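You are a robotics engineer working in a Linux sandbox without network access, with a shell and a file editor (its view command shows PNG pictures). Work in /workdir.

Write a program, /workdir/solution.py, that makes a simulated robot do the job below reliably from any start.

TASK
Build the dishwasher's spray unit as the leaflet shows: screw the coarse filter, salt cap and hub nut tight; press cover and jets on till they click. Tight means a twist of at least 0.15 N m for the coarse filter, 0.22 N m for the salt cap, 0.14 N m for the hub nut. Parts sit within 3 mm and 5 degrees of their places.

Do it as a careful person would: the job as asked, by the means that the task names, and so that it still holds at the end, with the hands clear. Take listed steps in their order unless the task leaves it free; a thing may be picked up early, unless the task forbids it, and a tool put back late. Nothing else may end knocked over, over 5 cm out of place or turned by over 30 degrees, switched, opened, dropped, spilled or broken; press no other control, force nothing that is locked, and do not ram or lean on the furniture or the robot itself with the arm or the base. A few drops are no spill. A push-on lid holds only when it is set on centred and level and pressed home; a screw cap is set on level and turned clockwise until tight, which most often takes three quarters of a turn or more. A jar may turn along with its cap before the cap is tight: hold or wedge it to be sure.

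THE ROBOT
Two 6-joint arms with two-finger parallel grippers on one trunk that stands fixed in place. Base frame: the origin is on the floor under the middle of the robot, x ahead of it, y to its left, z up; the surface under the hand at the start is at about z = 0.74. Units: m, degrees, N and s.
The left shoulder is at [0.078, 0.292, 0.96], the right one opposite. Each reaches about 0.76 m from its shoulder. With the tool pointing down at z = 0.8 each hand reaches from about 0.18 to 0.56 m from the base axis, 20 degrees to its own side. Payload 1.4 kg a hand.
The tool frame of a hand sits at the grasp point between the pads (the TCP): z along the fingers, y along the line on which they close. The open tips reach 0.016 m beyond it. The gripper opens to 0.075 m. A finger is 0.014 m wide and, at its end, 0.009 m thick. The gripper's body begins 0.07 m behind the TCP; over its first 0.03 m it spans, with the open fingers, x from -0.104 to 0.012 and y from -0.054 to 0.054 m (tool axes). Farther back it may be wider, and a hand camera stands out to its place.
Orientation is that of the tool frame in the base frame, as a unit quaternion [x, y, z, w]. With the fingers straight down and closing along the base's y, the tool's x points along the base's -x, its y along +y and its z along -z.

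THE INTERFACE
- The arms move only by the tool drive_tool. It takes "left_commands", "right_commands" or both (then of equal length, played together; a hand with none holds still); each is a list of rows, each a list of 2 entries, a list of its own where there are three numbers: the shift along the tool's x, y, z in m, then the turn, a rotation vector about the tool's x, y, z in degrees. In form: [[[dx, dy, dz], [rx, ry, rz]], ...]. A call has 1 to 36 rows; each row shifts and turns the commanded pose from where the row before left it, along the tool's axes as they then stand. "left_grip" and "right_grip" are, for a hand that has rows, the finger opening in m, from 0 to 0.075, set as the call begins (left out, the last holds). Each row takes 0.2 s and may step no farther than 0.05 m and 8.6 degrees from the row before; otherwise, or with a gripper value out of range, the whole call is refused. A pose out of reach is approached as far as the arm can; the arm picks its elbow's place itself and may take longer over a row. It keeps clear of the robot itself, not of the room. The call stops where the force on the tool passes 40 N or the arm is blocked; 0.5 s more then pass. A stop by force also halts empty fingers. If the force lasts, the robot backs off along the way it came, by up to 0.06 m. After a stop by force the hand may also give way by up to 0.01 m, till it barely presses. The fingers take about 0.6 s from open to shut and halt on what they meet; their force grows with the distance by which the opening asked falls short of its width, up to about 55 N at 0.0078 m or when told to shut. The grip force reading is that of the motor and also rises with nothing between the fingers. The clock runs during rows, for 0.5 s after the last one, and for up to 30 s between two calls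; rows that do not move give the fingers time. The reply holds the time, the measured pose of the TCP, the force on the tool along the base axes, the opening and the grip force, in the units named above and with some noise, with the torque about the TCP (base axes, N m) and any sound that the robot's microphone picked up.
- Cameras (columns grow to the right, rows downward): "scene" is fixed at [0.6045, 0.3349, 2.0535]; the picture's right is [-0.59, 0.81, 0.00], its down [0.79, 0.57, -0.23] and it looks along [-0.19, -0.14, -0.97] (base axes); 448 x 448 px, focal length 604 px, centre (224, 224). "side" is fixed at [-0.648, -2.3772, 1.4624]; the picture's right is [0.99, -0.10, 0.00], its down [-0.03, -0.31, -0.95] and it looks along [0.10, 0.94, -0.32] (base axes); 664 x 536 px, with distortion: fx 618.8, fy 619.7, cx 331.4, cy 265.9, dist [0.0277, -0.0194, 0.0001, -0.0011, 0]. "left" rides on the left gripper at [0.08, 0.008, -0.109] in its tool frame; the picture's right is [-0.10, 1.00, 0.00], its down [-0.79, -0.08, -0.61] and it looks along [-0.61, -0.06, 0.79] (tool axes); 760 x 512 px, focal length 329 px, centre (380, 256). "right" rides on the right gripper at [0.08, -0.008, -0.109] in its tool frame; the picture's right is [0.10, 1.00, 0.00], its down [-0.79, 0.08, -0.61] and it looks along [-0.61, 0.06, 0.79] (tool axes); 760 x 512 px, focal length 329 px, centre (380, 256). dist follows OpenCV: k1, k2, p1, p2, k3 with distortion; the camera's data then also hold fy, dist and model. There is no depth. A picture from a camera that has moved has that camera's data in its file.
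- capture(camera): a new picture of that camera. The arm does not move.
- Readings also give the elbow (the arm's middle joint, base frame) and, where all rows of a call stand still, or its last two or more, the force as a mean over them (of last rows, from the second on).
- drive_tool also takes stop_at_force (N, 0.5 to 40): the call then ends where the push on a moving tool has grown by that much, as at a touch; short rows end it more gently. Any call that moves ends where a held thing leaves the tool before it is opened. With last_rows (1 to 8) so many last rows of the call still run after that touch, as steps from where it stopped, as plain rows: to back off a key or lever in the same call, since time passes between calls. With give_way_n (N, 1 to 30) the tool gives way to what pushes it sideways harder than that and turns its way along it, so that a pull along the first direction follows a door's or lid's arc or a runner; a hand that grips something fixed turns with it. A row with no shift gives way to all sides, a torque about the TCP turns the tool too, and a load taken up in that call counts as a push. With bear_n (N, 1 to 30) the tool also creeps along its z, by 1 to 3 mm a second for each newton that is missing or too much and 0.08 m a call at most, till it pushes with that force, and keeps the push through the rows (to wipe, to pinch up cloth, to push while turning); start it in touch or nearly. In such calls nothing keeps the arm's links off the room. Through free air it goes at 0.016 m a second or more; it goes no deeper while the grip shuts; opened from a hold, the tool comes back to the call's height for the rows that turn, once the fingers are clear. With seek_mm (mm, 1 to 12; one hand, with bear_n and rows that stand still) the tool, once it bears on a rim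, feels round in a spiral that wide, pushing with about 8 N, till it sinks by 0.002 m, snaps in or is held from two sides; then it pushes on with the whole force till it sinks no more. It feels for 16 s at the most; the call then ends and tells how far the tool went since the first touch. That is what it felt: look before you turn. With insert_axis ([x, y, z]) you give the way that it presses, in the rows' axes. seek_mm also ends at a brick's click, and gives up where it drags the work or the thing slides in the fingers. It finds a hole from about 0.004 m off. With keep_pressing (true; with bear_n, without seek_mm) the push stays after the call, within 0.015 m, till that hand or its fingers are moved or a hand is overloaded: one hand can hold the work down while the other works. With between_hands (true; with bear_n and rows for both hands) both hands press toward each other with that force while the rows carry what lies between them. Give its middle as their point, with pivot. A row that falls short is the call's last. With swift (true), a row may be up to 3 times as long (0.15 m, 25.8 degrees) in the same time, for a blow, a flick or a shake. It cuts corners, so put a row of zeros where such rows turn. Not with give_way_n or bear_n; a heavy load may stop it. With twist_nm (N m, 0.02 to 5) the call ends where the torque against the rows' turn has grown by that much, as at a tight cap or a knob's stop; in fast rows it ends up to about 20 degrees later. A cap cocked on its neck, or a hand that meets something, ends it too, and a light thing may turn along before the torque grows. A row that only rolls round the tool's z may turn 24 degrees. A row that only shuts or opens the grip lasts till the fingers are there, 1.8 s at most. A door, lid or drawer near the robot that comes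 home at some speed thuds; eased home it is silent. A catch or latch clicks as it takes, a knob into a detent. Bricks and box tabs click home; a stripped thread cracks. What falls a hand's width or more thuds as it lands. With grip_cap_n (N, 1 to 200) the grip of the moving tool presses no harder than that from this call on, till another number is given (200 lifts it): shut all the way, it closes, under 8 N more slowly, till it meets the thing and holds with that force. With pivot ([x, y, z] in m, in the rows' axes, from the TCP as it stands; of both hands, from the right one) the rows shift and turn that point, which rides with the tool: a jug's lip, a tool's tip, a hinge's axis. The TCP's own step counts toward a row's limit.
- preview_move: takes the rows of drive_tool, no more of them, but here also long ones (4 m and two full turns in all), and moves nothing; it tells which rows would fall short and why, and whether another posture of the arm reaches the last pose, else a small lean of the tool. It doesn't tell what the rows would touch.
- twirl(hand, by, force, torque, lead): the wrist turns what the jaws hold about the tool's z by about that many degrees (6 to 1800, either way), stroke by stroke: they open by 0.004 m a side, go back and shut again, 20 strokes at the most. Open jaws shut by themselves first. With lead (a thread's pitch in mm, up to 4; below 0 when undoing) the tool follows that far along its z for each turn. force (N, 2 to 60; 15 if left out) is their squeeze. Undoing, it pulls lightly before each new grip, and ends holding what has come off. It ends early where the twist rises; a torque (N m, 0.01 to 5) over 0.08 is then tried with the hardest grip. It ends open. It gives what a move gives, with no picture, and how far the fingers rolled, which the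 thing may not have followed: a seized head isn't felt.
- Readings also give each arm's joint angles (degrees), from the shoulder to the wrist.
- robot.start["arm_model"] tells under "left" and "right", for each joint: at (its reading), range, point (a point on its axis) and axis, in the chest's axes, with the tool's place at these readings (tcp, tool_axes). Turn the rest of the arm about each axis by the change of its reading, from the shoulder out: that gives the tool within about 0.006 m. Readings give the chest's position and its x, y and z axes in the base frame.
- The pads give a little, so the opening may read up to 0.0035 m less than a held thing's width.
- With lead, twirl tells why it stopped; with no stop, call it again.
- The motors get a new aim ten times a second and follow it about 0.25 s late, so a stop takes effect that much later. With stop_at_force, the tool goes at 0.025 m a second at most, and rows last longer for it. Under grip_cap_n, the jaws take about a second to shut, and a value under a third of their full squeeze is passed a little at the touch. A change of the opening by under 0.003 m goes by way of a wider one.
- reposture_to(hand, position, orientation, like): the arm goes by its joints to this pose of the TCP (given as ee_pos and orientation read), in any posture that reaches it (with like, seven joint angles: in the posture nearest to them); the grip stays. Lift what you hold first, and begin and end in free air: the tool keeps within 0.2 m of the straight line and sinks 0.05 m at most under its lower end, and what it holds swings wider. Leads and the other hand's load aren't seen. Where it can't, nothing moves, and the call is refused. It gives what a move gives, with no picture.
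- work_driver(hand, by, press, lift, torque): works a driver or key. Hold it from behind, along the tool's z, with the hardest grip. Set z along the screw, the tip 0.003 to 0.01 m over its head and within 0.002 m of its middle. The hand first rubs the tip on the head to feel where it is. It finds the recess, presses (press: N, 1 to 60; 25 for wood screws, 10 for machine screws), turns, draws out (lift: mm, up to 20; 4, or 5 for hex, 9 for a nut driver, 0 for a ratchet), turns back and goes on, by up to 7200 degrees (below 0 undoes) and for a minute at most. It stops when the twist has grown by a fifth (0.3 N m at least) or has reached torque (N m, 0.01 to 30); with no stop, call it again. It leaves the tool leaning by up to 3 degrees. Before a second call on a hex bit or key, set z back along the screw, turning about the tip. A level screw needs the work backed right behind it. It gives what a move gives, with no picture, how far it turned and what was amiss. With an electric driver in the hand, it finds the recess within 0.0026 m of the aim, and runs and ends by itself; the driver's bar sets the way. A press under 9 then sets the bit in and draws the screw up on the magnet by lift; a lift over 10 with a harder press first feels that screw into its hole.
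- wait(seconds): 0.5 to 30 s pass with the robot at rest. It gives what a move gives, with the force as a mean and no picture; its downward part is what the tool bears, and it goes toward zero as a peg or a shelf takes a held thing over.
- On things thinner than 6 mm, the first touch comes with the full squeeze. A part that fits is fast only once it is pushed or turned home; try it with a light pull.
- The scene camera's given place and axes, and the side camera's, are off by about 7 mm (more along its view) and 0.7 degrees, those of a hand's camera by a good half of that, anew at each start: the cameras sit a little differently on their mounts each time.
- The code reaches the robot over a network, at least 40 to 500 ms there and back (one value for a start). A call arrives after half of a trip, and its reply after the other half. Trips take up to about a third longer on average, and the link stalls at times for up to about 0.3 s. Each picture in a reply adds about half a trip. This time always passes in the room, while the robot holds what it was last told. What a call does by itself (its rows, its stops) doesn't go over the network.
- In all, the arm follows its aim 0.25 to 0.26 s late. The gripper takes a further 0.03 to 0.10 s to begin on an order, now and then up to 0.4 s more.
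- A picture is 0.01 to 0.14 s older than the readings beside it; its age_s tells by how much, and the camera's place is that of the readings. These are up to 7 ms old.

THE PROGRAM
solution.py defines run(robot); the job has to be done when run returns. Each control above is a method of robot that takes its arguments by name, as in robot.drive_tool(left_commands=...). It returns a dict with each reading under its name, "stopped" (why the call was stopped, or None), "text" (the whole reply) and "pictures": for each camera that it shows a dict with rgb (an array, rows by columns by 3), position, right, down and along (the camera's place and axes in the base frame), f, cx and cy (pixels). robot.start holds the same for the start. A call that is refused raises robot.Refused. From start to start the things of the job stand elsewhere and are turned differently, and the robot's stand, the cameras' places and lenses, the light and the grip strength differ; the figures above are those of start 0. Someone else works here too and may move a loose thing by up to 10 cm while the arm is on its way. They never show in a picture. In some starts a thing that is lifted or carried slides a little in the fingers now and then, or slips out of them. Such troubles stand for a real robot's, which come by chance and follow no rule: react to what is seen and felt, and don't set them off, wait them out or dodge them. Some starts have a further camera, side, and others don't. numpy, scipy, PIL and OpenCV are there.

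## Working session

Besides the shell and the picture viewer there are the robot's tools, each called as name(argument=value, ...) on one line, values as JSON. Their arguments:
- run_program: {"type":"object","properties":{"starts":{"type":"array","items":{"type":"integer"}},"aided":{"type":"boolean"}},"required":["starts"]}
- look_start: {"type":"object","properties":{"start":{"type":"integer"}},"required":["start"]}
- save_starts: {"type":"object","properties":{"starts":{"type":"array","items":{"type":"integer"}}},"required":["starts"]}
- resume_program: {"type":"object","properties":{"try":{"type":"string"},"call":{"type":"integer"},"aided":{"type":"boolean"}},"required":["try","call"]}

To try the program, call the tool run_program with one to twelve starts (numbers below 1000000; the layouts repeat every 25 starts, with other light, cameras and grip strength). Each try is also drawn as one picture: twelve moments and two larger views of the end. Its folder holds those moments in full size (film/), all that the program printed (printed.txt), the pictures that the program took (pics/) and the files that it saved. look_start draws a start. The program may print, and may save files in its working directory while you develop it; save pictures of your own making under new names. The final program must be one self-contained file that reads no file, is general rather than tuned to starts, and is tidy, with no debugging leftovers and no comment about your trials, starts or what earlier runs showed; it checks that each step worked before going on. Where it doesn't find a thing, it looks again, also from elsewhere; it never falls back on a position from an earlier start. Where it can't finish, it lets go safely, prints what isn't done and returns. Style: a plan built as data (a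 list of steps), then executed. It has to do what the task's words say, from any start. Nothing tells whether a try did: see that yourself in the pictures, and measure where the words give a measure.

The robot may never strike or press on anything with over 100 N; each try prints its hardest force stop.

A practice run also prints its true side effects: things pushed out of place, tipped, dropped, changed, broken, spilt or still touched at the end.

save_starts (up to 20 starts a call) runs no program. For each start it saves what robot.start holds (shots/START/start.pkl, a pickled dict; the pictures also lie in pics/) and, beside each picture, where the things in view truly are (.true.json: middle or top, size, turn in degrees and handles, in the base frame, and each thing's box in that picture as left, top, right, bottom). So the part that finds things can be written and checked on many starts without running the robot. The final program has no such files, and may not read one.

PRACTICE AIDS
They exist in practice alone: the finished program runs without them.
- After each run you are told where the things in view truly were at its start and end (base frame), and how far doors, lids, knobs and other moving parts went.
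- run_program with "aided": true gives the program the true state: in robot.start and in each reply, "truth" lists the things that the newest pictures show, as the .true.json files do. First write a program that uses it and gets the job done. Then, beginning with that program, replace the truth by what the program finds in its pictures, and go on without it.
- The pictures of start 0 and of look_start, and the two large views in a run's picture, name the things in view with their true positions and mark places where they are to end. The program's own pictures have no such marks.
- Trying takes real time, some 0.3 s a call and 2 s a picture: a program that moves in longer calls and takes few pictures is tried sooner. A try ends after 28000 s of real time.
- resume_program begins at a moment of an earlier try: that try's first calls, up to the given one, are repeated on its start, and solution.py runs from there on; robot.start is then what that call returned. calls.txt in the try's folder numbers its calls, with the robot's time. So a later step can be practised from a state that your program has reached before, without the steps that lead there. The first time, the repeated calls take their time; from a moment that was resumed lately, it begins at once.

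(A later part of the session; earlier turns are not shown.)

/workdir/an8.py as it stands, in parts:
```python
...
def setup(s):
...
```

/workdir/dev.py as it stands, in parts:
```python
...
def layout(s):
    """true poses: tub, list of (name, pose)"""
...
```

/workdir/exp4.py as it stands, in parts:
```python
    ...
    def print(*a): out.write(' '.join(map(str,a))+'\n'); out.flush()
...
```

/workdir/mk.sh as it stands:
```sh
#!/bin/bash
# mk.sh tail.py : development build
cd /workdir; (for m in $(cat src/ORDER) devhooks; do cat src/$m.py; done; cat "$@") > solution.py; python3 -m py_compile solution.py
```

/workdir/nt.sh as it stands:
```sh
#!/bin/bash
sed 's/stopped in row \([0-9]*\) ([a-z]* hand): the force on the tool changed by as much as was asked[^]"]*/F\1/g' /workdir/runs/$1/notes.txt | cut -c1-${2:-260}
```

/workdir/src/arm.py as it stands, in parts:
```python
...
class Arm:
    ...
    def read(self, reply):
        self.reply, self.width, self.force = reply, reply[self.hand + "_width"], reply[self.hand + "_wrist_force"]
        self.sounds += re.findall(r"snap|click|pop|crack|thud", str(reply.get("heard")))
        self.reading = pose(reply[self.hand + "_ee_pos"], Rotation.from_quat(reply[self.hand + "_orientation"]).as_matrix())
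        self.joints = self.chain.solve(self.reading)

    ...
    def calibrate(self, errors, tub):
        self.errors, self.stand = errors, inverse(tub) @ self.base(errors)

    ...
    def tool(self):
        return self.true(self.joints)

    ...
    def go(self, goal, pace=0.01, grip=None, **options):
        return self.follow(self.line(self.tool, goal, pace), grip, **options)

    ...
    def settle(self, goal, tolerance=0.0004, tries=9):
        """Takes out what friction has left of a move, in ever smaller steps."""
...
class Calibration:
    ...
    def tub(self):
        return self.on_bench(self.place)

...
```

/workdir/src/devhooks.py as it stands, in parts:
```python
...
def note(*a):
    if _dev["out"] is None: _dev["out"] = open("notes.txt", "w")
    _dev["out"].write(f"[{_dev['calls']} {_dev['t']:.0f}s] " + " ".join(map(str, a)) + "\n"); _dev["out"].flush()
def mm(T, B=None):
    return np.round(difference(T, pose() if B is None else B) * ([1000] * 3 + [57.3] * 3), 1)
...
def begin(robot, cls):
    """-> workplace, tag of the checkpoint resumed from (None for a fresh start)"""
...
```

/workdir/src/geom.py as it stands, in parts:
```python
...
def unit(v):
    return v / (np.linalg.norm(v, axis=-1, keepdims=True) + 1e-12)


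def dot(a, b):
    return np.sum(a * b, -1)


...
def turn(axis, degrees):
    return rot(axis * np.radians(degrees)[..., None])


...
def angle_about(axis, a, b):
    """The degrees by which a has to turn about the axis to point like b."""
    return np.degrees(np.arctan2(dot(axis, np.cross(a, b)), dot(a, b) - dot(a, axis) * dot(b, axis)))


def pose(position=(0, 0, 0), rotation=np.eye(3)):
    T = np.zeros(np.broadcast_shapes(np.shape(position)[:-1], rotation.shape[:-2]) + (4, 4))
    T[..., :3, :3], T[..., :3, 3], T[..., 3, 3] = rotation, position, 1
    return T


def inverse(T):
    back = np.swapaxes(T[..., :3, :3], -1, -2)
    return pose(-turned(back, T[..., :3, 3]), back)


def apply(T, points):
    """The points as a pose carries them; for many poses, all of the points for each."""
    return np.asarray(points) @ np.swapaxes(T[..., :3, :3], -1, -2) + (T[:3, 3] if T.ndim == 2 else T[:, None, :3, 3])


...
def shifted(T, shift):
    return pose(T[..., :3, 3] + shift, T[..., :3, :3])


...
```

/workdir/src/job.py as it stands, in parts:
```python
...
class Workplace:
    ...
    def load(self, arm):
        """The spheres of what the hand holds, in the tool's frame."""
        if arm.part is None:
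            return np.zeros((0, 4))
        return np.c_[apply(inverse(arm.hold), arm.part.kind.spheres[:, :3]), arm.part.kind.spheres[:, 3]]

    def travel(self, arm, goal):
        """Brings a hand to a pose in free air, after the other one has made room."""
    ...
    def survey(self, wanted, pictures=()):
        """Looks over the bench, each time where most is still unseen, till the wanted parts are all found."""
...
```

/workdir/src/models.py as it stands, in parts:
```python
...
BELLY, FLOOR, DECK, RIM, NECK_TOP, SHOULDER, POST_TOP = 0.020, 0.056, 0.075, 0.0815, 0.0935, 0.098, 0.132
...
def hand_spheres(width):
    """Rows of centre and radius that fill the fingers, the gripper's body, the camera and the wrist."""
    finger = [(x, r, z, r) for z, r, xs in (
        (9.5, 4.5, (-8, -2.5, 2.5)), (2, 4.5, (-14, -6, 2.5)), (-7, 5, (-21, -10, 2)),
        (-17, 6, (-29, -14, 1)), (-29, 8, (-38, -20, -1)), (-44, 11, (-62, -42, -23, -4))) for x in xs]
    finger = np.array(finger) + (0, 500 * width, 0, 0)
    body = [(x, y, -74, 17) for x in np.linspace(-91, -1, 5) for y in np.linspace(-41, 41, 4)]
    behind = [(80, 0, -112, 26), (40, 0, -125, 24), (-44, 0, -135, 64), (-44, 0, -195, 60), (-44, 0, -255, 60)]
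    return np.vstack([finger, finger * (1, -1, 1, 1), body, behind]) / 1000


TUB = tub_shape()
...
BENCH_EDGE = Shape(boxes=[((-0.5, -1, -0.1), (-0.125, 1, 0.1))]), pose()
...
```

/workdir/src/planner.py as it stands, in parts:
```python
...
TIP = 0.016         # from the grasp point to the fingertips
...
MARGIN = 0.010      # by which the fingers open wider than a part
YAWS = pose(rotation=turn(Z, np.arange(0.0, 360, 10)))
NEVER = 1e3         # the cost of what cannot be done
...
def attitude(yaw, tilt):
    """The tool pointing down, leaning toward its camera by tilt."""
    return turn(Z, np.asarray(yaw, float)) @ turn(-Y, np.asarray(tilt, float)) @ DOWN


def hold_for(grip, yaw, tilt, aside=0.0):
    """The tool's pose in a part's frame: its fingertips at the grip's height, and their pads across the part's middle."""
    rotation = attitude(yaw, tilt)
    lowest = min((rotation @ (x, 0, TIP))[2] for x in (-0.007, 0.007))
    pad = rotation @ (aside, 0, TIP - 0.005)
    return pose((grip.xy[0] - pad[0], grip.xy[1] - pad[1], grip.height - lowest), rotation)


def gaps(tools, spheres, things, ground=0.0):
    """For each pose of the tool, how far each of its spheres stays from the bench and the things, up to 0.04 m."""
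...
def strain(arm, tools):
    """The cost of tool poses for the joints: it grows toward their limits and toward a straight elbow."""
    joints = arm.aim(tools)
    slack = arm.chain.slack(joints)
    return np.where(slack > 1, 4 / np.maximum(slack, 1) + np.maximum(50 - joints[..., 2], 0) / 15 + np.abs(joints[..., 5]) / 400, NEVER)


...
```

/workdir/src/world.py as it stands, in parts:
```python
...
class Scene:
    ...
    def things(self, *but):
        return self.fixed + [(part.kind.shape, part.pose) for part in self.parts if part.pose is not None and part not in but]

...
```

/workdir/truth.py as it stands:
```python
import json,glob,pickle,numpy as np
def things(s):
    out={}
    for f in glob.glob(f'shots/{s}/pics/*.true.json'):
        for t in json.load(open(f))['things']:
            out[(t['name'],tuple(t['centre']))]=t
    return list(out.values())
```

```bash
cd /workdir; ./nt.sh 029_start18 190 | sed -n '/checkpoint 9/,$p' | grep -v "look\|survey" | head -24
```

```text
[99 220s] checkpoint 9
[99 220s] ===== hub nut True 3.8 right [ -76.4 -323.     0.     0.    -0.    70. ] [  0.   0. 123.   0.   0. 170.]
[104 233s] located hub nut [-1.2  0.9  0.  -0.   0.  -0. ]
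[112 243s] down None [-0.  -0.1  0.2 -0.2  0.2  0. ]
[113 244s] shut 0.0315 30.5
[114 247s] lifted 0.0315 [0. 0. 0.] []
[118 257s] in hand 0.91 31 [ 0.5 -0.   0.6  0.   0.1 -0. ]
[118 257s] base 0.78 91 [-0.7  0.4 -0.4  0.1 -0.   0. ]
[128 266s] presented [-0.2 -0.5 13.1 -0.2  0.1  0. ]
[129 268s] lowered 8 ["F6"] [-0.6  0.2 11.7  0.1 -0.2  0.2] [1.4, 3.0, 1.6]
[129 268s] checkpoint to screw
[130 278s] turned 195 False False [ 1.6 -0.8 10.4] [-0.1, -1.1, 1.1] [-0.08, 0.01, 0.07] []
[137 292s] regripped 0.0322 [-0.1 -0.6 10.4 -0.2  0.2  0. ]
[138 299s] turned 390 False False [ 1.7 -0.7  9.5] [5.5, 5.5, 2.4] [-0.31, 0.18, 0.07] []
[145 313s] regripped 0.0318 [ 0.1 -0.3  9.5 -0.2  0.2  0.2]
[146 321s] turned 585 False False [ 2.4 -1.4  7.9] [3.0, 2.8, 2.6] [-0.24, -0.09, 0.07] []
[152 334s] regripped 0.0317 [ 0.2 -0.5  6.5 -0.3  0.2  0.2]
[153 346s] turned 779 False False [ 2.5 -1.7  5.2] [-0.9, -1.2, -0.6] [-0.05, -0.09, 0.07] []
[159 358s] regripped 0.0322 [ 0.5 -0.5  6.9 -0.1  0.2  0.2]
[160 369s] turned 974 False False [ 2.3 -1.8  4.9] [-2.6, -4.0, 0.6] [-0.07, -0.05, 0.08] []
[166 381s] regripped 0.0319 [-0.3 -0.8  5.6 -0.   0.   0.3]
[167 394s] turned 1169 False False [ 2.1 -1.3  3.7] [-0.8, -2.9, 0.3] [-0.05, 0.01, 0.03] []
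[172 406s] regripped 0.0316 [-0.8 -0.3  3.5 -0.2  0.4  0.2]
[173 414s] turned 1364 False False [ 3.2 -1.6  2.4] [4.5, 5.3, 2.2] [-0.3, 0.2, 0.04] []
```

```bash
cd /workdir; ./nt.sh 029_start18 220 | sed -n '/turned 1364/,$p' | grep -v "look\|survey" | head -14
```

```text
[173 414s] turned 1364 False False [ 3.2 -1.6  2.4] [4.5, 5.3, 2.2] [-0.3, 0.2, 0.04] []
[179 427s] regripped 0.0325 [-0.  -0.9  2.9 -0.3  0.2  0.3]
[180 437s] turned 1558 False False [ 1.8 -0.9  1.7] [4.5, 4.4, 2.2] [-0.06, 0.05, 0.05] []
[186 449s] regripped 0.0317 [-0.6  0.3  1.7 -0.1  0.2  0.3]
[187 459s] turned 1753 False False [ 2.6 -1.5  0.5] [-0.2, -0.6, 2.8] [-0.19, -0.05, 0.01] []
[192 471s] regripped 0.0318 [ 0.2 -0.6  3.  -0.1  0.5  0. ]
[193 482s] turned 1948 False False [ 1.8 -1.   1.8] [3.5, 2.8, 2.1] [0.0, -0.01, 0.09] []
[199 494s] regripped 0.0322 [-0.9  0.3 -0.7 -0.   0.   0.4]
[200 497s] turned 1985 False True [ 0.7  0.8 -0.9] [0.8, 3.7, 1.9] [0.0, -0.05, -0.18] []
[201 507s] turned 2011 True False [ 2.7 -1.7 -2.3] [-2.0, -3.1, 0.4] [-0.02, 0.0, 0.41] []
[202 511s] FAILURE it slipped from the fingers
[203 513s] STOP stopped in row 6 (right hand): the force on the tool passed its limit at 40 N (the readings are from after the stop); the commanded pose is now the measured one
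[288 734s] FAILURE it is nowhere to be seen
[374 946s] FAILURE it is nowhere to be seen
```

```bash
cd /workdir; cat > exp12.py <<'EOF'
def probe(w,label,width,cands,direction_of,far):
    """cands: tool poses at which the conservative model is just clear; direction per candidate"""
    sp=hand_spheres(width); best=None
    for arm in w.arms:
        for T,d in cands:
            way=np.array([shifted(T,d*s) for s in (-0.015,0,far/2,far)])
            c=strain(arm,way).max()+2*arm.parked
            if c<NEVER and (best is None or c<best[0]) and gaps(way,sp,w.scene.things()[1:],-1).min()>0.012 and direction_of(T,d): best=c,arm,T,d
    if best is None: note('none',label); return
    c,arm,T,d=best
    w.travel(arm,shifted(T,-0.015*d+0.03*Z)); arm.go(shifted(T,-0.012*d),0.01,width); arm.settle(shifted(T,-0.012*d),0.001,3)
    for k in range(4):
        a=arm.tool; st=arm.go(shifted(T,d*(dot(a[:3,3]-T[:3,3],d)+0.035)),0.005,stop_at_force=7)
        if dot(arm.tool[:3,3]-a[:3,3],d)<0.001 : break
    note('PROBE',label,'went %.1f'%(1000*dot(arm.tool[:3,3]-T[:3,3],d)),mm(arm.tool,T),arm.force)
    LOG.append((label,arm.width,arm.tool,d)); pickle.dump(LOG,open('probes.pkl','wb'))
    arm.go(shifted(T,-0.012*d),0.01); arm.go(shifted(arm.tool,0.03*Z),0.015)
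LOG=[]
def touchpose(R,p,d,sp,things,ground):
    Ts=pose(p-np.arange(0,0.2,0.002)[:,None]*d,R); g=gaps(Ts,sp,things,ground).min(1); return Ts[np.flatnonzero(g<0).max()+1] if (g<0).any() else Ts[0]
def run(robot):
    w,tag=begin(robot,Job); w.survey(w.scene.parts,w.calibrate())
    job=int(round(w.calibration.place[0]*10))%2   # two layouts share the work
    width=0.026; sp=hand_spheres(width)
    walls=[((0.075,y),-X) for y in (0,0.05,0.1)]+[((-0.075,y),X) for y in (0,0.05,0.1)]+[((0,0.15),-Y)]
    def side(ang,h,width=0.026):
        c=[]
        for p,d in walls:
            R=attitude(angle_about(Z,X,d)+ang,0); c.append((touchpose(R,np.r_[p,h+TIP],d,hand_spheres(width),[(TUB,pose())],-1),d))
        probe(w,('side',ang,h,width),width,c,lambda T,d:True,0.04)
    def tilted(tilt,roll):
        c=[]
        for x in (-0.05,0.05,0.14,0.2):
          for y in (-0.3,-0.2,-0.1,0,0.1,0.22,0.3):
            for yaw in range(0,360,45):
                R=attitude(yaw,tilt)@turn(X,roll); z=-(apply(pose(rotation=R),sp[:,:3])[:,2]-sp[:,3]).min(); c.append((pose((x,y,z),R),-Z))
        probe(w,('tilt',tilt,roll),width,c,lambda T,d:gaps(T[None],sp,[(TUB,pose()),BENCH_EDGE],-1).min()>0.02,0.03)
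    def onpost(x,y):
        c=[]
        for yaw in (0,180):
            R=attitude(yaw,0); p=-R@(x,y,0); c.append((touchpose(R,p*(1,1,0)+0.02*Z,-Z,sp,[(TUB,pose())],0),-Z))
        probe(w,('post',x,y),width,c,lambda T,d:True,0.015)
    todo=[(side,a,h) for a in (180,90,135) for h in (0.06,0.045,0.03,0.018,0.005)]+[(side,0,0.03),(side,0,0.005),(side,90,0.005,0.06),(side,90,0.03,0.06)] if job else \
         [(tilted,t,r) for t,r in ((-30,0),(-40,0),(-50,0),(-60,0),(40,0),(50,0),(60,0),(70,0),(0,45),(0,60),(0,-60),(0,75),(-30,35),(35,35),(35,-35))]+[(onpost,x,y) for x,y in ((0.09,0),(0.10,0),(0.11,0),(0.09,0.025))]
    for f,*a in todo:
        try: f(*a)
        except Failure as e: note('failed',a,e)
EOF
./mk.sh exp12.py; python3 - <<'EOF'
import os; os.chdir('/workdir')
exec(open('an8.py').read().split("if __name__")[0])
for s in range(25):
    t=layout(s)[0]
    if t is not None: print(s,np.round(t[:2,3],3),end='; ')
EOF
```

```text
0 [0.36 0.18]; 1 [0.36 0.18]; 2 [0.31 0.18]; 3 [0.46 0.09]; 4 [0.31 0.04]; 5 [0.36 0.14]; 6 [0.31 0.09]; 7 [0.41 0.09]; 8 [0.41 0.18]; 9 [0.41 0.14]; 10 [0.31 0.09]; 11 [0.41 0.09]; 12 [0.41 0.09]; 13 [0.31 0.18]; 14 [0.41 0.14]; 15 [0.41 0.09]; 16 [0.46 0.14]; 17 [0.41 0.18]; 18 [0.31 0.09]; 20 [0.41 0.09]; 21 [0.36 0.14]; 22 [ 0.42 -0.16]; 23 [0.41 0.04]; 24 [0.36 0.14]; 
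```

run_program(starts=[13,14])

```text
start 13: the program ran to its end; ended at 289 s after 143 calls; force stops 0; side effects: none; picture: runs/030_start13/film.png
truly, at the start (base frame, m): drain valve middle [0.457, 0.042, 0.751], turned -80.0 degrees; mesh plate middle [0.342, 0.46, 0.749], turned 35.0 degrees; fine filter middle [0.262, -0.069, 0.773], turned 166.0 degrees; salt seal middle [0.403, -0.02, 0.756], turned -83.0 degrees; bearing washer middle [0.413, -0.094, 0.757], turned -83.0 degrees; spray arm middle [0.532, 0.318, 0.749], turned -92.0 degrees; pump cover middle [0.312, -0.158, 0.748], turned 102.0 degrees; coarse filter middle [0.526, 0.101, 0.768], turned -104.0 degrees; salt cap middle [0.53, -0.052, 0.75], turned 69.0 degrees; hub nut middle [0.452, -0.157, 0.749], turned 7.0 degrees; orange jet middle [0.434, 0.228, 0.748], turned -180.0 degrees; white jet middle [0.327, 0.062, 0.746], turned -46.0 degrees; white jet middle [0.237, -0.157, 0.746], turned 15.0 degrees; crumb catcher middle [0.26, -0.225, 0.765], turned -90.0 degrees; trap body middle [0.368, -0.275, 0.779], turned 80.0 degrees; washer rest middle [0.407, -0.052, 0.747], turned -83.0 degrees
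truly, at the end (base frame, m): drain valve middle [0.457, 0.042, 0.751], turned -80.0 degrees; mesh plate middle [0.342, 0.46, 0.749], turned 35.0 degrees; fine filter middle [0.262, -0.069, 0.773], turned 166.0 degrees; salt seal middle [0.403, -0.02, 0.756], turned -83.0 degrees; bearing washer middle [0.413, -0.094, 0.757], turned -83.0 degrees; spray arm middle [0.532, 0.318, 0.749], turned -92.0 degrees; pump cover middle [0.312, -0.158, 0.748], turned 102.0 degrees; coarse filter middle [0.526, 0.101, 0.768], turned -104.0 degrees; salt cap middle [0.53, -0.052, 0.75], turned 69.0 degrees; hub nut middle [0.452, -0.157, 0.749], turned 7.0 degrees; orange jet middle [0.434, 0.228, 0.748], turned -180.0 degrees; white jet middle [0.237, -0.157, 0.746], turned 15.0 degrees; trap bottom middle [0.26, -0.315, 0.768], turned -78.0 degrees; trap body middle [0.368, -0.275, 0.779], turned 80.0 degrees; crumb catcher middle [0.26, -0.225, 0.765], turned -90.0 degrees; cone washer middle [0.485, -0.375, 0.752], turned -90.0 degrees

start 14: the program ran to its end; ended at 147 s after 52 calls; force stops 0; side effects: none; picture: runs/030_start14/film.png
truly, at the start (base frame, m): drain valve middle [0.313, -0.086, 0.751], turned 138.0 degrees; mesh plate middle [0.375, 0.411, 0.749], turned -84.0 degrees; fine filter middle [0.541, 0.175, 0.773], turned -139.0 degrees; salt seal middle [0.438, -0.034, 0.756], turned -97.0 degrees; bearing washer middle [0.43, -0.108, 0.757], turned -97.0 degrees; spray arm middle [0.529, 0.388, 0.749], turned 104.0 degrees; pump cover middle [0.558, 0.086, 0.748], turned 140.0 degrees; coarse filter middle [0.62, -0.007, 0.768], turned 144.0 degrees; salt cap middle [0.647, -0.15, 0.75], turned -8.0 degrees; hub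 nut middle [0.528, -0.175, 0.749], turned 8.0 degrees; orange jet middle [0.617, -0.221, 0.748], turned 105.0 degrees; orange jet middle [0.326, 0.103, 0.748], turned -60.0 degrees; white jet middle [0.503, -0.044, 0.746], turned 87.0 degrees; white jet middle [0.5, -0.128, 0.746], turned 19.0 degrees; crumb catcher middle [0.36, -0.275, 0.765], turned -90.0 degrees; washer rest middle [0.434, -0.066, 0.747], turned -97.0 degrees
truly, at the end (base frame, m): drain valve middle [0.313, -0.086, 0.751], turned 138.0 degrees; mesh plate middle [0.375, 0.411, 0.749], turned -84.0 degrees; fine filter middle [0.541, 0.175, 0.773], turned -139.0 degrees; salt seal middle [0.438, -0.034, 0.756], turned -97.0 degrees; bearing washer middle [0.43, -0.108, 0.757], turned -97.0 degrees; spray arm middle [0.529, 0.388, 0.749], turned 104.0 degrees; pump cover middle [0.558, 0.086, 0.748], turned 140.0 degrees; coarse filter middle [0.62, -0.007, 0.768], turned 144.0 degrees; salt cap middle [0.647, -0.15, 0.75], turned -8.0 degrees; hub nut middle [0.528, -0.175, 0.749], turned 8.0 degrees; washer rest middle [0.434, -0.066, 0.747], turned -97.0 degrees; crumb catcher middle [0.36, -0.275, 0.765], turned -90.0 degrees
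```

```bash
cd /workdir; for r in 13 14; do grep "PROBE\|none\|failed\|STOP" runs/030_start$r/notes.txt | cut -c1-170 | cut -d']' -f2- | tr '\n' ';' | sed 's/;/\n/g' | grep -v none; grep -c none runs/030_start$r/notes.txt; done
```

```text
 PROBE ('side', 180, 0.06, 0.026) went -1.8 [ 1.8 -0.3  1.1 -0.3 -6.6 -0.2] [-1.5, -1.0, 0.2]
 PROBE ('side', 180, 0.045, 0.026) went -0.4 [ 0.4  0.7 -1.  -0.3 -4.3 -0.1] [-1.9, 1.5, 0.4]
 PROBE ('side', 180, 0.03, 0.026) went 5.2 [-5.2  0.  -0.3 -0.4 -6.6 -0.3] [1.0, -0.1, -0.7]
 PROBE ('side', 180, 0.018, 0.026) went -2.0 [-1.1  2.  -0.3  3.4  0.4 -0.3] [-0.6, -0.4, 0.6]
 PROBE ('side', 90, 0.06, 0.026) went -1.0 [ 2.   1.   1.2  5.3 -0.1 -0.4] [-0.4, 0.7, 0.1]
 PROBE ('side', 90, 0.045, 0.026) went -7.9 [-0.7  7.9  0.9  4.7  0.4 -0.3] [-0.2, 0.3, -0.7]
 PROBE ('side', 90, 0.03, 0.026) went -10.4 [ 0.7 10.4  0.8  3.9 -0.  -0.3] [0.3, 1.1, 0.1]
 PROBE ('side', 90, 0.018, 0.026) went -4.5 [ 0.8  4.5  1.4  2.5 -0.3 -0.4] [-0.4, 0.3, 0.2]
 PROBE ('side', 135, 0.06, 0.026) went -3.9 [ 3.9 -0.7  2.4 -0.6 -5.2 -0.4] [0.1, 1.0, -0.1]
 PROBE ('side', 135, 0.045, 0.026) went -7.6 [ 7.6 -0.1  1.2 -0.8 -5.3  0.6] [-0.1, 0.5, 0.6]
 PROBE ('side', 135, 0.03, 0.026) went -10.5 [10.5 -1.3 -0.6 -0.9 -3.9  0.2] [-0.7, -0.1, 0.3]
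 PROBE ('side', 135, 0.018, 0.026) went -9.1 [-0.1  9.1  1.6  4.2  0.2  0.7] [-0.5, 0.5, 0.5]
 PROBE ('side', 0, 0.03, 0.026) went -11.9 [-0.5 11.9  3.5  1.7  0.2 -0. ] [-0.3, 0.1, -0.5]
 PROBE ('side', 90, 0.03, 0.06) went -10.0 [-2.4 10.   1.5  4.1  0.8 -0.3] [0.6, 0.8, 0.6]
5
 PROBE ('post', 0.11, 0) went 19.1 [ -0.7  -2.6 -19.1  -0.5  -0.2  -0.1] [0.4, 1.3, 1.8]
 PROBE ('post', 0.09, 0.025) went -6.8 [-0.6 -1.8  6.8 -0.5  0.2 -0.2] [1.1, 1.9, -0.3]
17
```

```bash
cd /workdir; cat > an19.py <<'EOF'
from dev import *
for r in sys.argv[1:]:
  for label,width,T,d in pickle.load(open(f'runs/{r}/probes.pkl','rb')):
    sp=hand_spheres(width); g=gaps(T[None],sp,[(TUB,pose())],0 if label[0]=='tilt' else -1)[0]; k=g.argmin()
    s=''
    if label[0]=='side':
        dn=np.round(d); wall=0.075 if dn[0] else 0.15; top=0.0805
        p=-dn*wall+top*Z; p=p+np.cross(dn,Z)*dot(T[:3,3]-p,np.cross(dn,Z)); e=apply(inverse(T),p); t=T[:3,:3].T@dn
        s='rim at: along %.1f, z %.1f'%(1000*dot(e[:2],unit(t[:2])),1000*e[2])+' dir '+str(np.round(t,2))
    if label[0]=='post': s=str(np.round(1000*apply(inverse(T),(0,0,POST_TOP)),1))
    if label[0]=='tilt': s='support %.1f'%(1000*T[2,3])+str(np.round(-T[2,:3],2))
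    print(label,'gap %.1f'%(1000*g[k]),np.round(sp[k]*1000),s)
EOF
python3 an19.py 030_start13 030_start14
```

```text
('side', 180, 0.06, 0.026) gap 2.4 [  2. -18.   2.   4.] rim at: along 7.3, z -4.3 dir [ 0.99 -0.   -0.11]
('side', 180, 0.045, 0.026) gap 1.5 [  1. -19. -17.   6.] rim at: along 6.8, z -21.1 dir [ 1.   -0.   -0.08]
('side', 180, 0.03, 0.026) gap -10.3 [  80.    0. -112.   26.] rim at: along 6.8, z -35.8 dir [ 0.99 -0.01 -0.11]
('side', 180, 0.018, 0.026) gap 1.7 [ -4. -24. -44.  11.] rim at: along 7.2, z -47.3 dir [ 1.   -0.   -0.06]
('side', 90, 0.06, 0.026) gap 1.2 [-21. -18.  -7.   5.] rim at: along 22.6, z -5.4 dir [-0.01 -1.   -0.09]
('side', 90, 0.045, 0.026) gap 5.0 [-38. -21. -29.   8.] rim at: along 30.3, z -21.2 dir [-0.01 -1.   -0.08]
('side', 90, 0.03, 0.026) gap 4.8 [-62. -24. -44.  11.] rim at: along 36.1, z -36.2 dir [-0.01 -1.   -0.07]
('side', 90, 0.018, 0.026) gap 2.8 [-62. -24. -44.  11.] rim at: along 36.6, z -46.7 dir [-0.01 -1.   -0.04]
('side', 135, 0.06, 0.026) gap 4.4 [  2. -18.  -7.   5.] rim at: along 21.6, z -4.1 dir [ 0.7  -0.71 -0.09]
('side', 135, 0.045, 0.026) gap 7.5 [  1. -19. -17.   6.] rim at: along 25.8, z -20.8 dir [ 0.71 -0.7  -0.09]
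('side', 135, 0.03, 0.026) gap 8.2 [ -4. -24. -44.  11.] rim at: along 30.1, z -37.2 dir [ 0.71 -0.7  -0.07]
('side', 135, 0.018, 0.026) gap 6.4 [ -4. -24. -44.  11.] rim at: along 29.8, z -47.2 dir [ 0.71 -0.7  -0.07]
('side', 0, 0.03, 0.026) gap 8.8 [-62.  24. -44.  11.] rim at: along 76.9, z -33.3 dir [-1.    0.   -0.03]
('side', 90, 0.03, 0.06) gap 4.2 [-62. -41. -44.  11.] rim at: along 53.5, z -36.9 dir [-0.01 -1.   -0.07]
('post', 0.11, 0) gap -3.9 [  80.    0. -112.   26.] [ 111.1   -1.8 -114.8]
('post', 0.09, 0.025) gap 5.4 [  80.    0. -112.   26.] [ 90.3  23.6 -85.4]
```

```bash
cd /workdir; python3 - <<'EOF'
s=open('src/models.py').read()
a=s.index("    finger = [(x, r, z, r)"); b=s.index("    finger = np.array(finger)")
s=s[:a]+'''    finger = [(x, r, z, r) for z, r, xs in (
        (10.5, 4.5, (-7, -2.5, 2.5)), (3, 4.7, (-17, -7, 2.3)), (-6, 5.5, (-29, -14, 1.5)),
        (-17, 8, (-41, -21, -1)), (-30, 10.5, (-57, -39, -21, -3)), (-46, 12, (-75, -52, -28, -5))) for x in xs]
'''+s[b:]
s=s.replace("(80, 0, -112, 26), (40, 0, -125, 24)","(82, -10, -104, 20), (82, 10, -104, 20), (84, 0, -126, 24), (40, 0, -125, 24)")
open('src/models.py','w').write(s)
EOF
python3 an19.py 030_start13 030_start14 | cut -c1-60 | tr '\n' ';' | sed 's/\[[^]]*\][^;]*;/; /g'; echo
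cat > an9.py <<'EOF'
from an8 import *
def best_grasp(arms,S,p,rolls=(0,),tilts=(0,10,-10,20,-20,30,40),margin=MARGIN):
    best=(-1,None); g=p.kind.grips[0]; sp=hand_spheres(g.width+margin); things=S.things(p)
    for roll in rolls:
      for tilt in tilts:
        H=hold_for(g,0,tilt); c=np.array([0,0,g.height+0.005]); H=pose(c,turn(X,float(roll)))@pose(-c)@H
        H[2,3]+=max(0,0.001-(apply(H,sp[:,:3])[:,2]-sp[:,3]).min())
        T=p.pose@YAWS@H; ways=np.stack([T@pose(-b*Z) for b in (0,.015,.04,.07)],1).reshape(-1,4,4)
        room=gaps(ways,sp,things,-1).min(1).reshape(36,4).min(1)
        for a in arms:
            r=np.where(strain(a,ways).reshape(36,4).max(1)<NEVER,room,-1); k=r.argmax()
            if r[k]>best[0]+0.0005: best=(r[k],(a.hand,roll,tilt,k*10))
    return '%.1f %s'%(best[0]*1000,best[1])
if __name__=='__main__':
  for s in range(25):
    x=setup(s)
    if x is None: print(s,'no tub'); continue
    arms,S=x; tub=inverse(S.fixed[3][1])
    for p in S.parts:
        if p.pose is None or not p.kind.grips or p.kind.period: continue
        r=best_grasp(arms,S,p,tilts=(0,10,20,-10))
        if float(r.split()[0])<3: print(s,'tub x %.2f'%tub[0,3],p.kind.name,'tub',np.round(p.pose[:2,3]*1000),'base x %.0f'%(apply(tub,p.pose[:3,3])[0]*1000),r,'| roll:',best_grasp(arms,S,p,(0,10,-10,20,-20,28,-28),margin=0.007),flush=True)
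EOF
time python3 an9.py
```

```text
('side', 180, 0.06, 0.026) gap 2.1 ; ('side', 180, 0.045, 0.026) gap 1.5 ; ('side', 180, 0.03, 0.026) gap -11.9 ; ('side', 90, 0.06, 0.026) gap -0.1 ; ('side', 90, 0.045, 0.026) gap 1.2 ; ('side', 90, 0.03, 0.026) gap 3.9 ; ('side', 90, 0.018, 0.026) gap 0.8 ; ('side', 135, 0.06, 0.026) gap 3.6 ; ('side', 135, 0.045, 0.026) gap 5.5 ; ('side', 135, 0.03, 0.026) gap 7.2 ; ('side', 135, 0.018, 0.026) gap 5.3 ; ('side', 0, 0.03, 0.026) gap 1.5 ; ('side', 90, 0.03, 0.06) gap 3.2 ; ('post', 0.11, 0) gap -2.7 ; ('post', 0.09, 0.025) gap -0.2 ; 
0 tub x 0.36 orange jet tub [-93.  42.] base x 267 -10.0 ('left', 0, 0, np.int64(220)) | roll: -4.4 ('left', 10, -10, np.int64(250))
3 tub x 0.46 fine filter tub [ 197. -144.] base x 657 -1000.0 None | roll: 40.0 ('right', 0, 40, np.int64(0))
4 tub x 0.31 orange jet tub [-97.  55.] base x 213 -14.9 ('left', 0, 10, np.int64(190)) | roll: -13.0 ('right', 0, 30, np.int64(80))
4 tub x 0.31 white jet tub [ -98. -232.] base x 212 -4.6 ('right', 0, -10, np.int64(330)) | roll: 17.2 ('right', 28, 30, np.int64(40))
4 tub x 0.31 white jet tub [-106.  -15.] base x 204 -18.2 ('right', 0, -10, np.int64(10)) | roll: -11.7 ('left', -10, 30, np.int64(150))
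5 tub x 0.36 orange jet tub [-83.  47.] base x 277 -1.6 ('right', 0, 0, np.int64(180)) | roll: -1.6 ('right', 0, 0, np.int64(180))
6 tub x 0.31 orange jet tub [-101.   55.] base x 209 -15.1 ('left', 0, -10, np.int64(130)) | roll: -13.5 ('right', 0, 30, np.int64(220))
7 tub x 0.41 fine filter tub [ 219. -104.] base x 629 -1000.0 None | roll: 40.0 ('right', 0, 40, np.int64(30))
7 tub x 0.41 pump cover tub [132. -80.] base x 542 2.5 ('right', 0, 20, np.int64(220)) | roll: 10.8 ('left', -28, -10, np.int64(220))
7 tub x 0.41 white jet tub [ 238. -213.] base x 648 -1000.0 None | roll: 35.2 ('right', 28, 20, np.int64(140))
8 tub x 0.41 fine filter tub [233.   6.] base x 643 -1000.0 None | roll: 40.0 ('left', 0, 30, np.int64(230))
8 tub x 0.41 hub nut tub [ 173. -219.] base x 583 -1000.0 None | roll: 40.0 ('right', 10, 20, np.int64(110))
8 tub x 0.41 white jet tub [ 92. -29.] base x 502 -0.4 ('left', 0, 0, np.int64(350)) | roll: 2.0 ('left', -28, 10, np.int64(320))
9 tub x 0.41 salt cap tub [ 224. -314.] base x 634 -1000.0 None | roll: 40.0 ('right', 10, 20, np.int64(0))
10 tub x 0.31 pump cover tub [-116. -261.] base x 194 -7.4 ('left', 0, -10, np.int64(280)) | roll: 11.5 ('right', 28, -10, np.int64(330))
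10 tub x 0.31 orange jet tub [-127.   39.] base x 183 -20.3 ('left', 0, -10, np.int64(70)) | roll: -9.8 ('left', -20, 30, np.int64(290))
11 tub x 0.41 fine filter tub [205. -34.] base x 615 -1000.0 None | roll: 40.0 ('left', 0, 40, np.int64(20))
11 tub x 0.41 salt cap tub [ 236. -274.] base x 646 -1000.0 None | roll: 40.0 ('right', 20, 10, np.int64(270))
12 tub x 0.41 salt cap tub [ 206. -212.] base x 616 -1000.0 None | roll: 39.7 ('right', 0, 30, np.int64(50))
12 tub x 0.41 pump cover tub [210. -96.] base x 620 -1000.0 None | roll: 21.5 ('right', 28, 30, np.int64(110))
12 tub x 0.41 orange jet tub [201. -44.] base x 611 -1000.0 None | roll: 7.2 ('right', 0, 40, np.int64(260))
14 tub x 0.41 salt cap tub [ 237. -285.] base x 647 -1000.0 None | roll: 40.0 ('right', -20, 0, np.int64(110))
15 tub x 0.41 pump cover tub [203. -19.] base x 613 -1000.0 None | roll: 40.0 ('left', -20, -10, np.int64(70))
16 tub x 0.46 salt cap tub [121.  22.] base x 581 -2.6 ('left', 0, 20, np.int64(50)) | roll: 13.3 ('left', -20, 20, np.int64(50))
16 tub x 0.46 pump cover tub [ 215. -225.] base x 675 -1000.0 None | roll: 3.6 ('right', 10, 40, np.int64(20))
16 tub x 0.46 drain valve tub [ 184. -168.] base x 644 -1000.0 None | roll: 15.7 ('left', -28, 30, np.int64(210))
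17 tub x 0.41 fine filter tub [218. -92.] base x 628 -1000.0 None | roll: 40.0 ('left', 0, 30, np.int64(150))
17 tub x 0.41 orange jet tub [-91.  13.] base x 319 2.1 ('right', 0, -10, np.int64(300)) | roll: 9.4 ('right', -28, -10, np.int64(300))
19 no tub
20 tub x 0.41 fine filter tub [169. -69.] base x 579 -1000.0 None | roll: 40.0 ('right', 0, 30, np.int64(120))
20 tub x 0.41 salt cap tub [ 247. -283.] base x 657 -1000.0 None | roll: 40.0 ('right', 0, 30, np.int64(160))
20 tub x 0.41 orange jet tub [ 91. -32.] base x 501 -6.7 ('left', 0, 10, np.int64(350)) | roll: 1.3 ('left', -28, 10, np.int64(330))
21 tub x 0.36 salt cap tub [ 243. -186.] base x 603 -1000.0 None | roll: 33.9 ('right', 28, 20, np.int64(190))
22 tub x 0.42 pump cover tub [  11. -331.] base x 194 -7.4 ('right', 0, -10, np.int64(200)) | roll: 16.6 ('right', 28, -10, np.int64(280))
23 tub x 0.41 fine filter tub [ 262. -273.] base x 672 -1000.0 None | roll: 40.0 ('right', 0, 40, np.int64(230))
23 tub x 0.41 orange jet tub [ 220. -204.] base x 630 -1000.0 None | roll: 32.1 ('right', -28, 20, np.int64(160))
23 tub x 0.41 orange jet tub [-82. -39.] base x 328 -1.0 ('right', 0, -10, np.int64(60)) | roll: 2.1 ('right', 20, -20, np.int64(60))
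real	2m12.618s
user	2m11.481s
sys	0m0.367s
```

```bash
cd /workdir; ls; cat mk.sh; cat src/ORDER; wc -l src/*.py; cat exp10.py exp11.py
```

```text
__pycache__
an1.py
an10.py
an11.py
an12.py
an13.py
an14.py
an15.py
an16.py
an17.py
an18.py
an19.py
an2.py
an3.py
an4.py
an5.py
an6.py
an7.py
an8.py
an9.py
ba0.py
ba1.py
base.py
cal0.py
dev.py
exp1.py
exp10.py
exp11.py
exp12.py
exp2.py
exp3.py
exp4.py
exp5.py
exp6.py
exp7.py
exp8.py
exp9.py
grip0.py
grip1.py
hgt.py
kin.py
mk.sh
mont.py
nt.sh
old
ov.py
pics
refine.py
runs
shape_old.py
shots
solution.py
src
start0
stat1.py
stat2.py
stiff0.py
t_arm.py
t_tub.py
tmp
truth.py
#!/bin/bash
# mk.sh tail.py : development build
cd /workdir; (for m in $(cat src/ORDER) devhooks; do cat src/$m.py; done; cat "$@") > solution.py; python3 -m py_compile solution.py
geom shape models parts vision arm world planner job skills mount
  263 src/arm.py
   51 src/devhooks.py
   81 src/geom.py
  123 src/job.py
   72 src/models.py
  233 src/mount.py
  125 src/parts.py
  131 src/planner.py
  104 src/shape.py
  150 src/skills.py
  255 src/vision.py
   76 src/world.py
 1664 total
def run(robot):
    w,tag=begin(robot,Job)
    try:
        if tag is None: w.survey(w.scene.parts,w.calibrate()); checkpoint(w,0)
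        for k,step in enumerate(PLAN):
            if k<(tag or 0): continue
            w.do(step); checkpoint(w,k+1)
        print('all done')
    except Failure as f: print('gave up',f)
def yawcheck(w):
    sp=w.scene.named('spray arm')[0]; arm=[a for a in w.arms if not a.parked][0]
    g=w.facing(arm,np.array([0,0,.11]),.12,range(0,360,15)); w.travel(arm,g); pic=w.picture(arm,w.look(arm))
    at=w.refit(pic,sp.kind.shape,sp.pose,w.scene.things()); note('YAW',mm(at)); sp.pose=pose((0,0,.104),turn(Z,heading(at))); snap('yaw',pic,[(sp.kind.shape,at)],1,(130,30,630,380))
_screw=Job.screw
def screw2(self,arm,step,seat):
    _screw(self,arm,step,seat)
    if self.robot.start["left_ee_pos"][0]*1e4%2<1: return
    tot=0
    for k in range(8):
        h=heading(arm.tool)
        arm.call([[[0,0,0],[0,0,1.5]]]*2+[STILL]*2)
        tot-=wrap(heading(arm.tool)-h)
        note('more %d cmd %.1f'%(3*k+3,tot),arm.reply[arm.hand+'_moment'],arm.force,arm.sounds)
        if 'crack' in arm.sounds: break
    arm.call([[[0,0,0],[0,0,-3]]]*2)
Job.screw=screw2
def run(robot):
    w,tag=begin(robot,Job)
    try:
        if tag is None: w.survey(w.scene.parts,w.calibrate()); checkpoint(w,0)
        for k,step in enumerate(PLAN):
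            if k<7: continue
            w.do(step); checkpoint(w,k+1)
            if k>=9: yawcheck(w)
        print('all done')
    except Failure as f: print('gave up',f)
```

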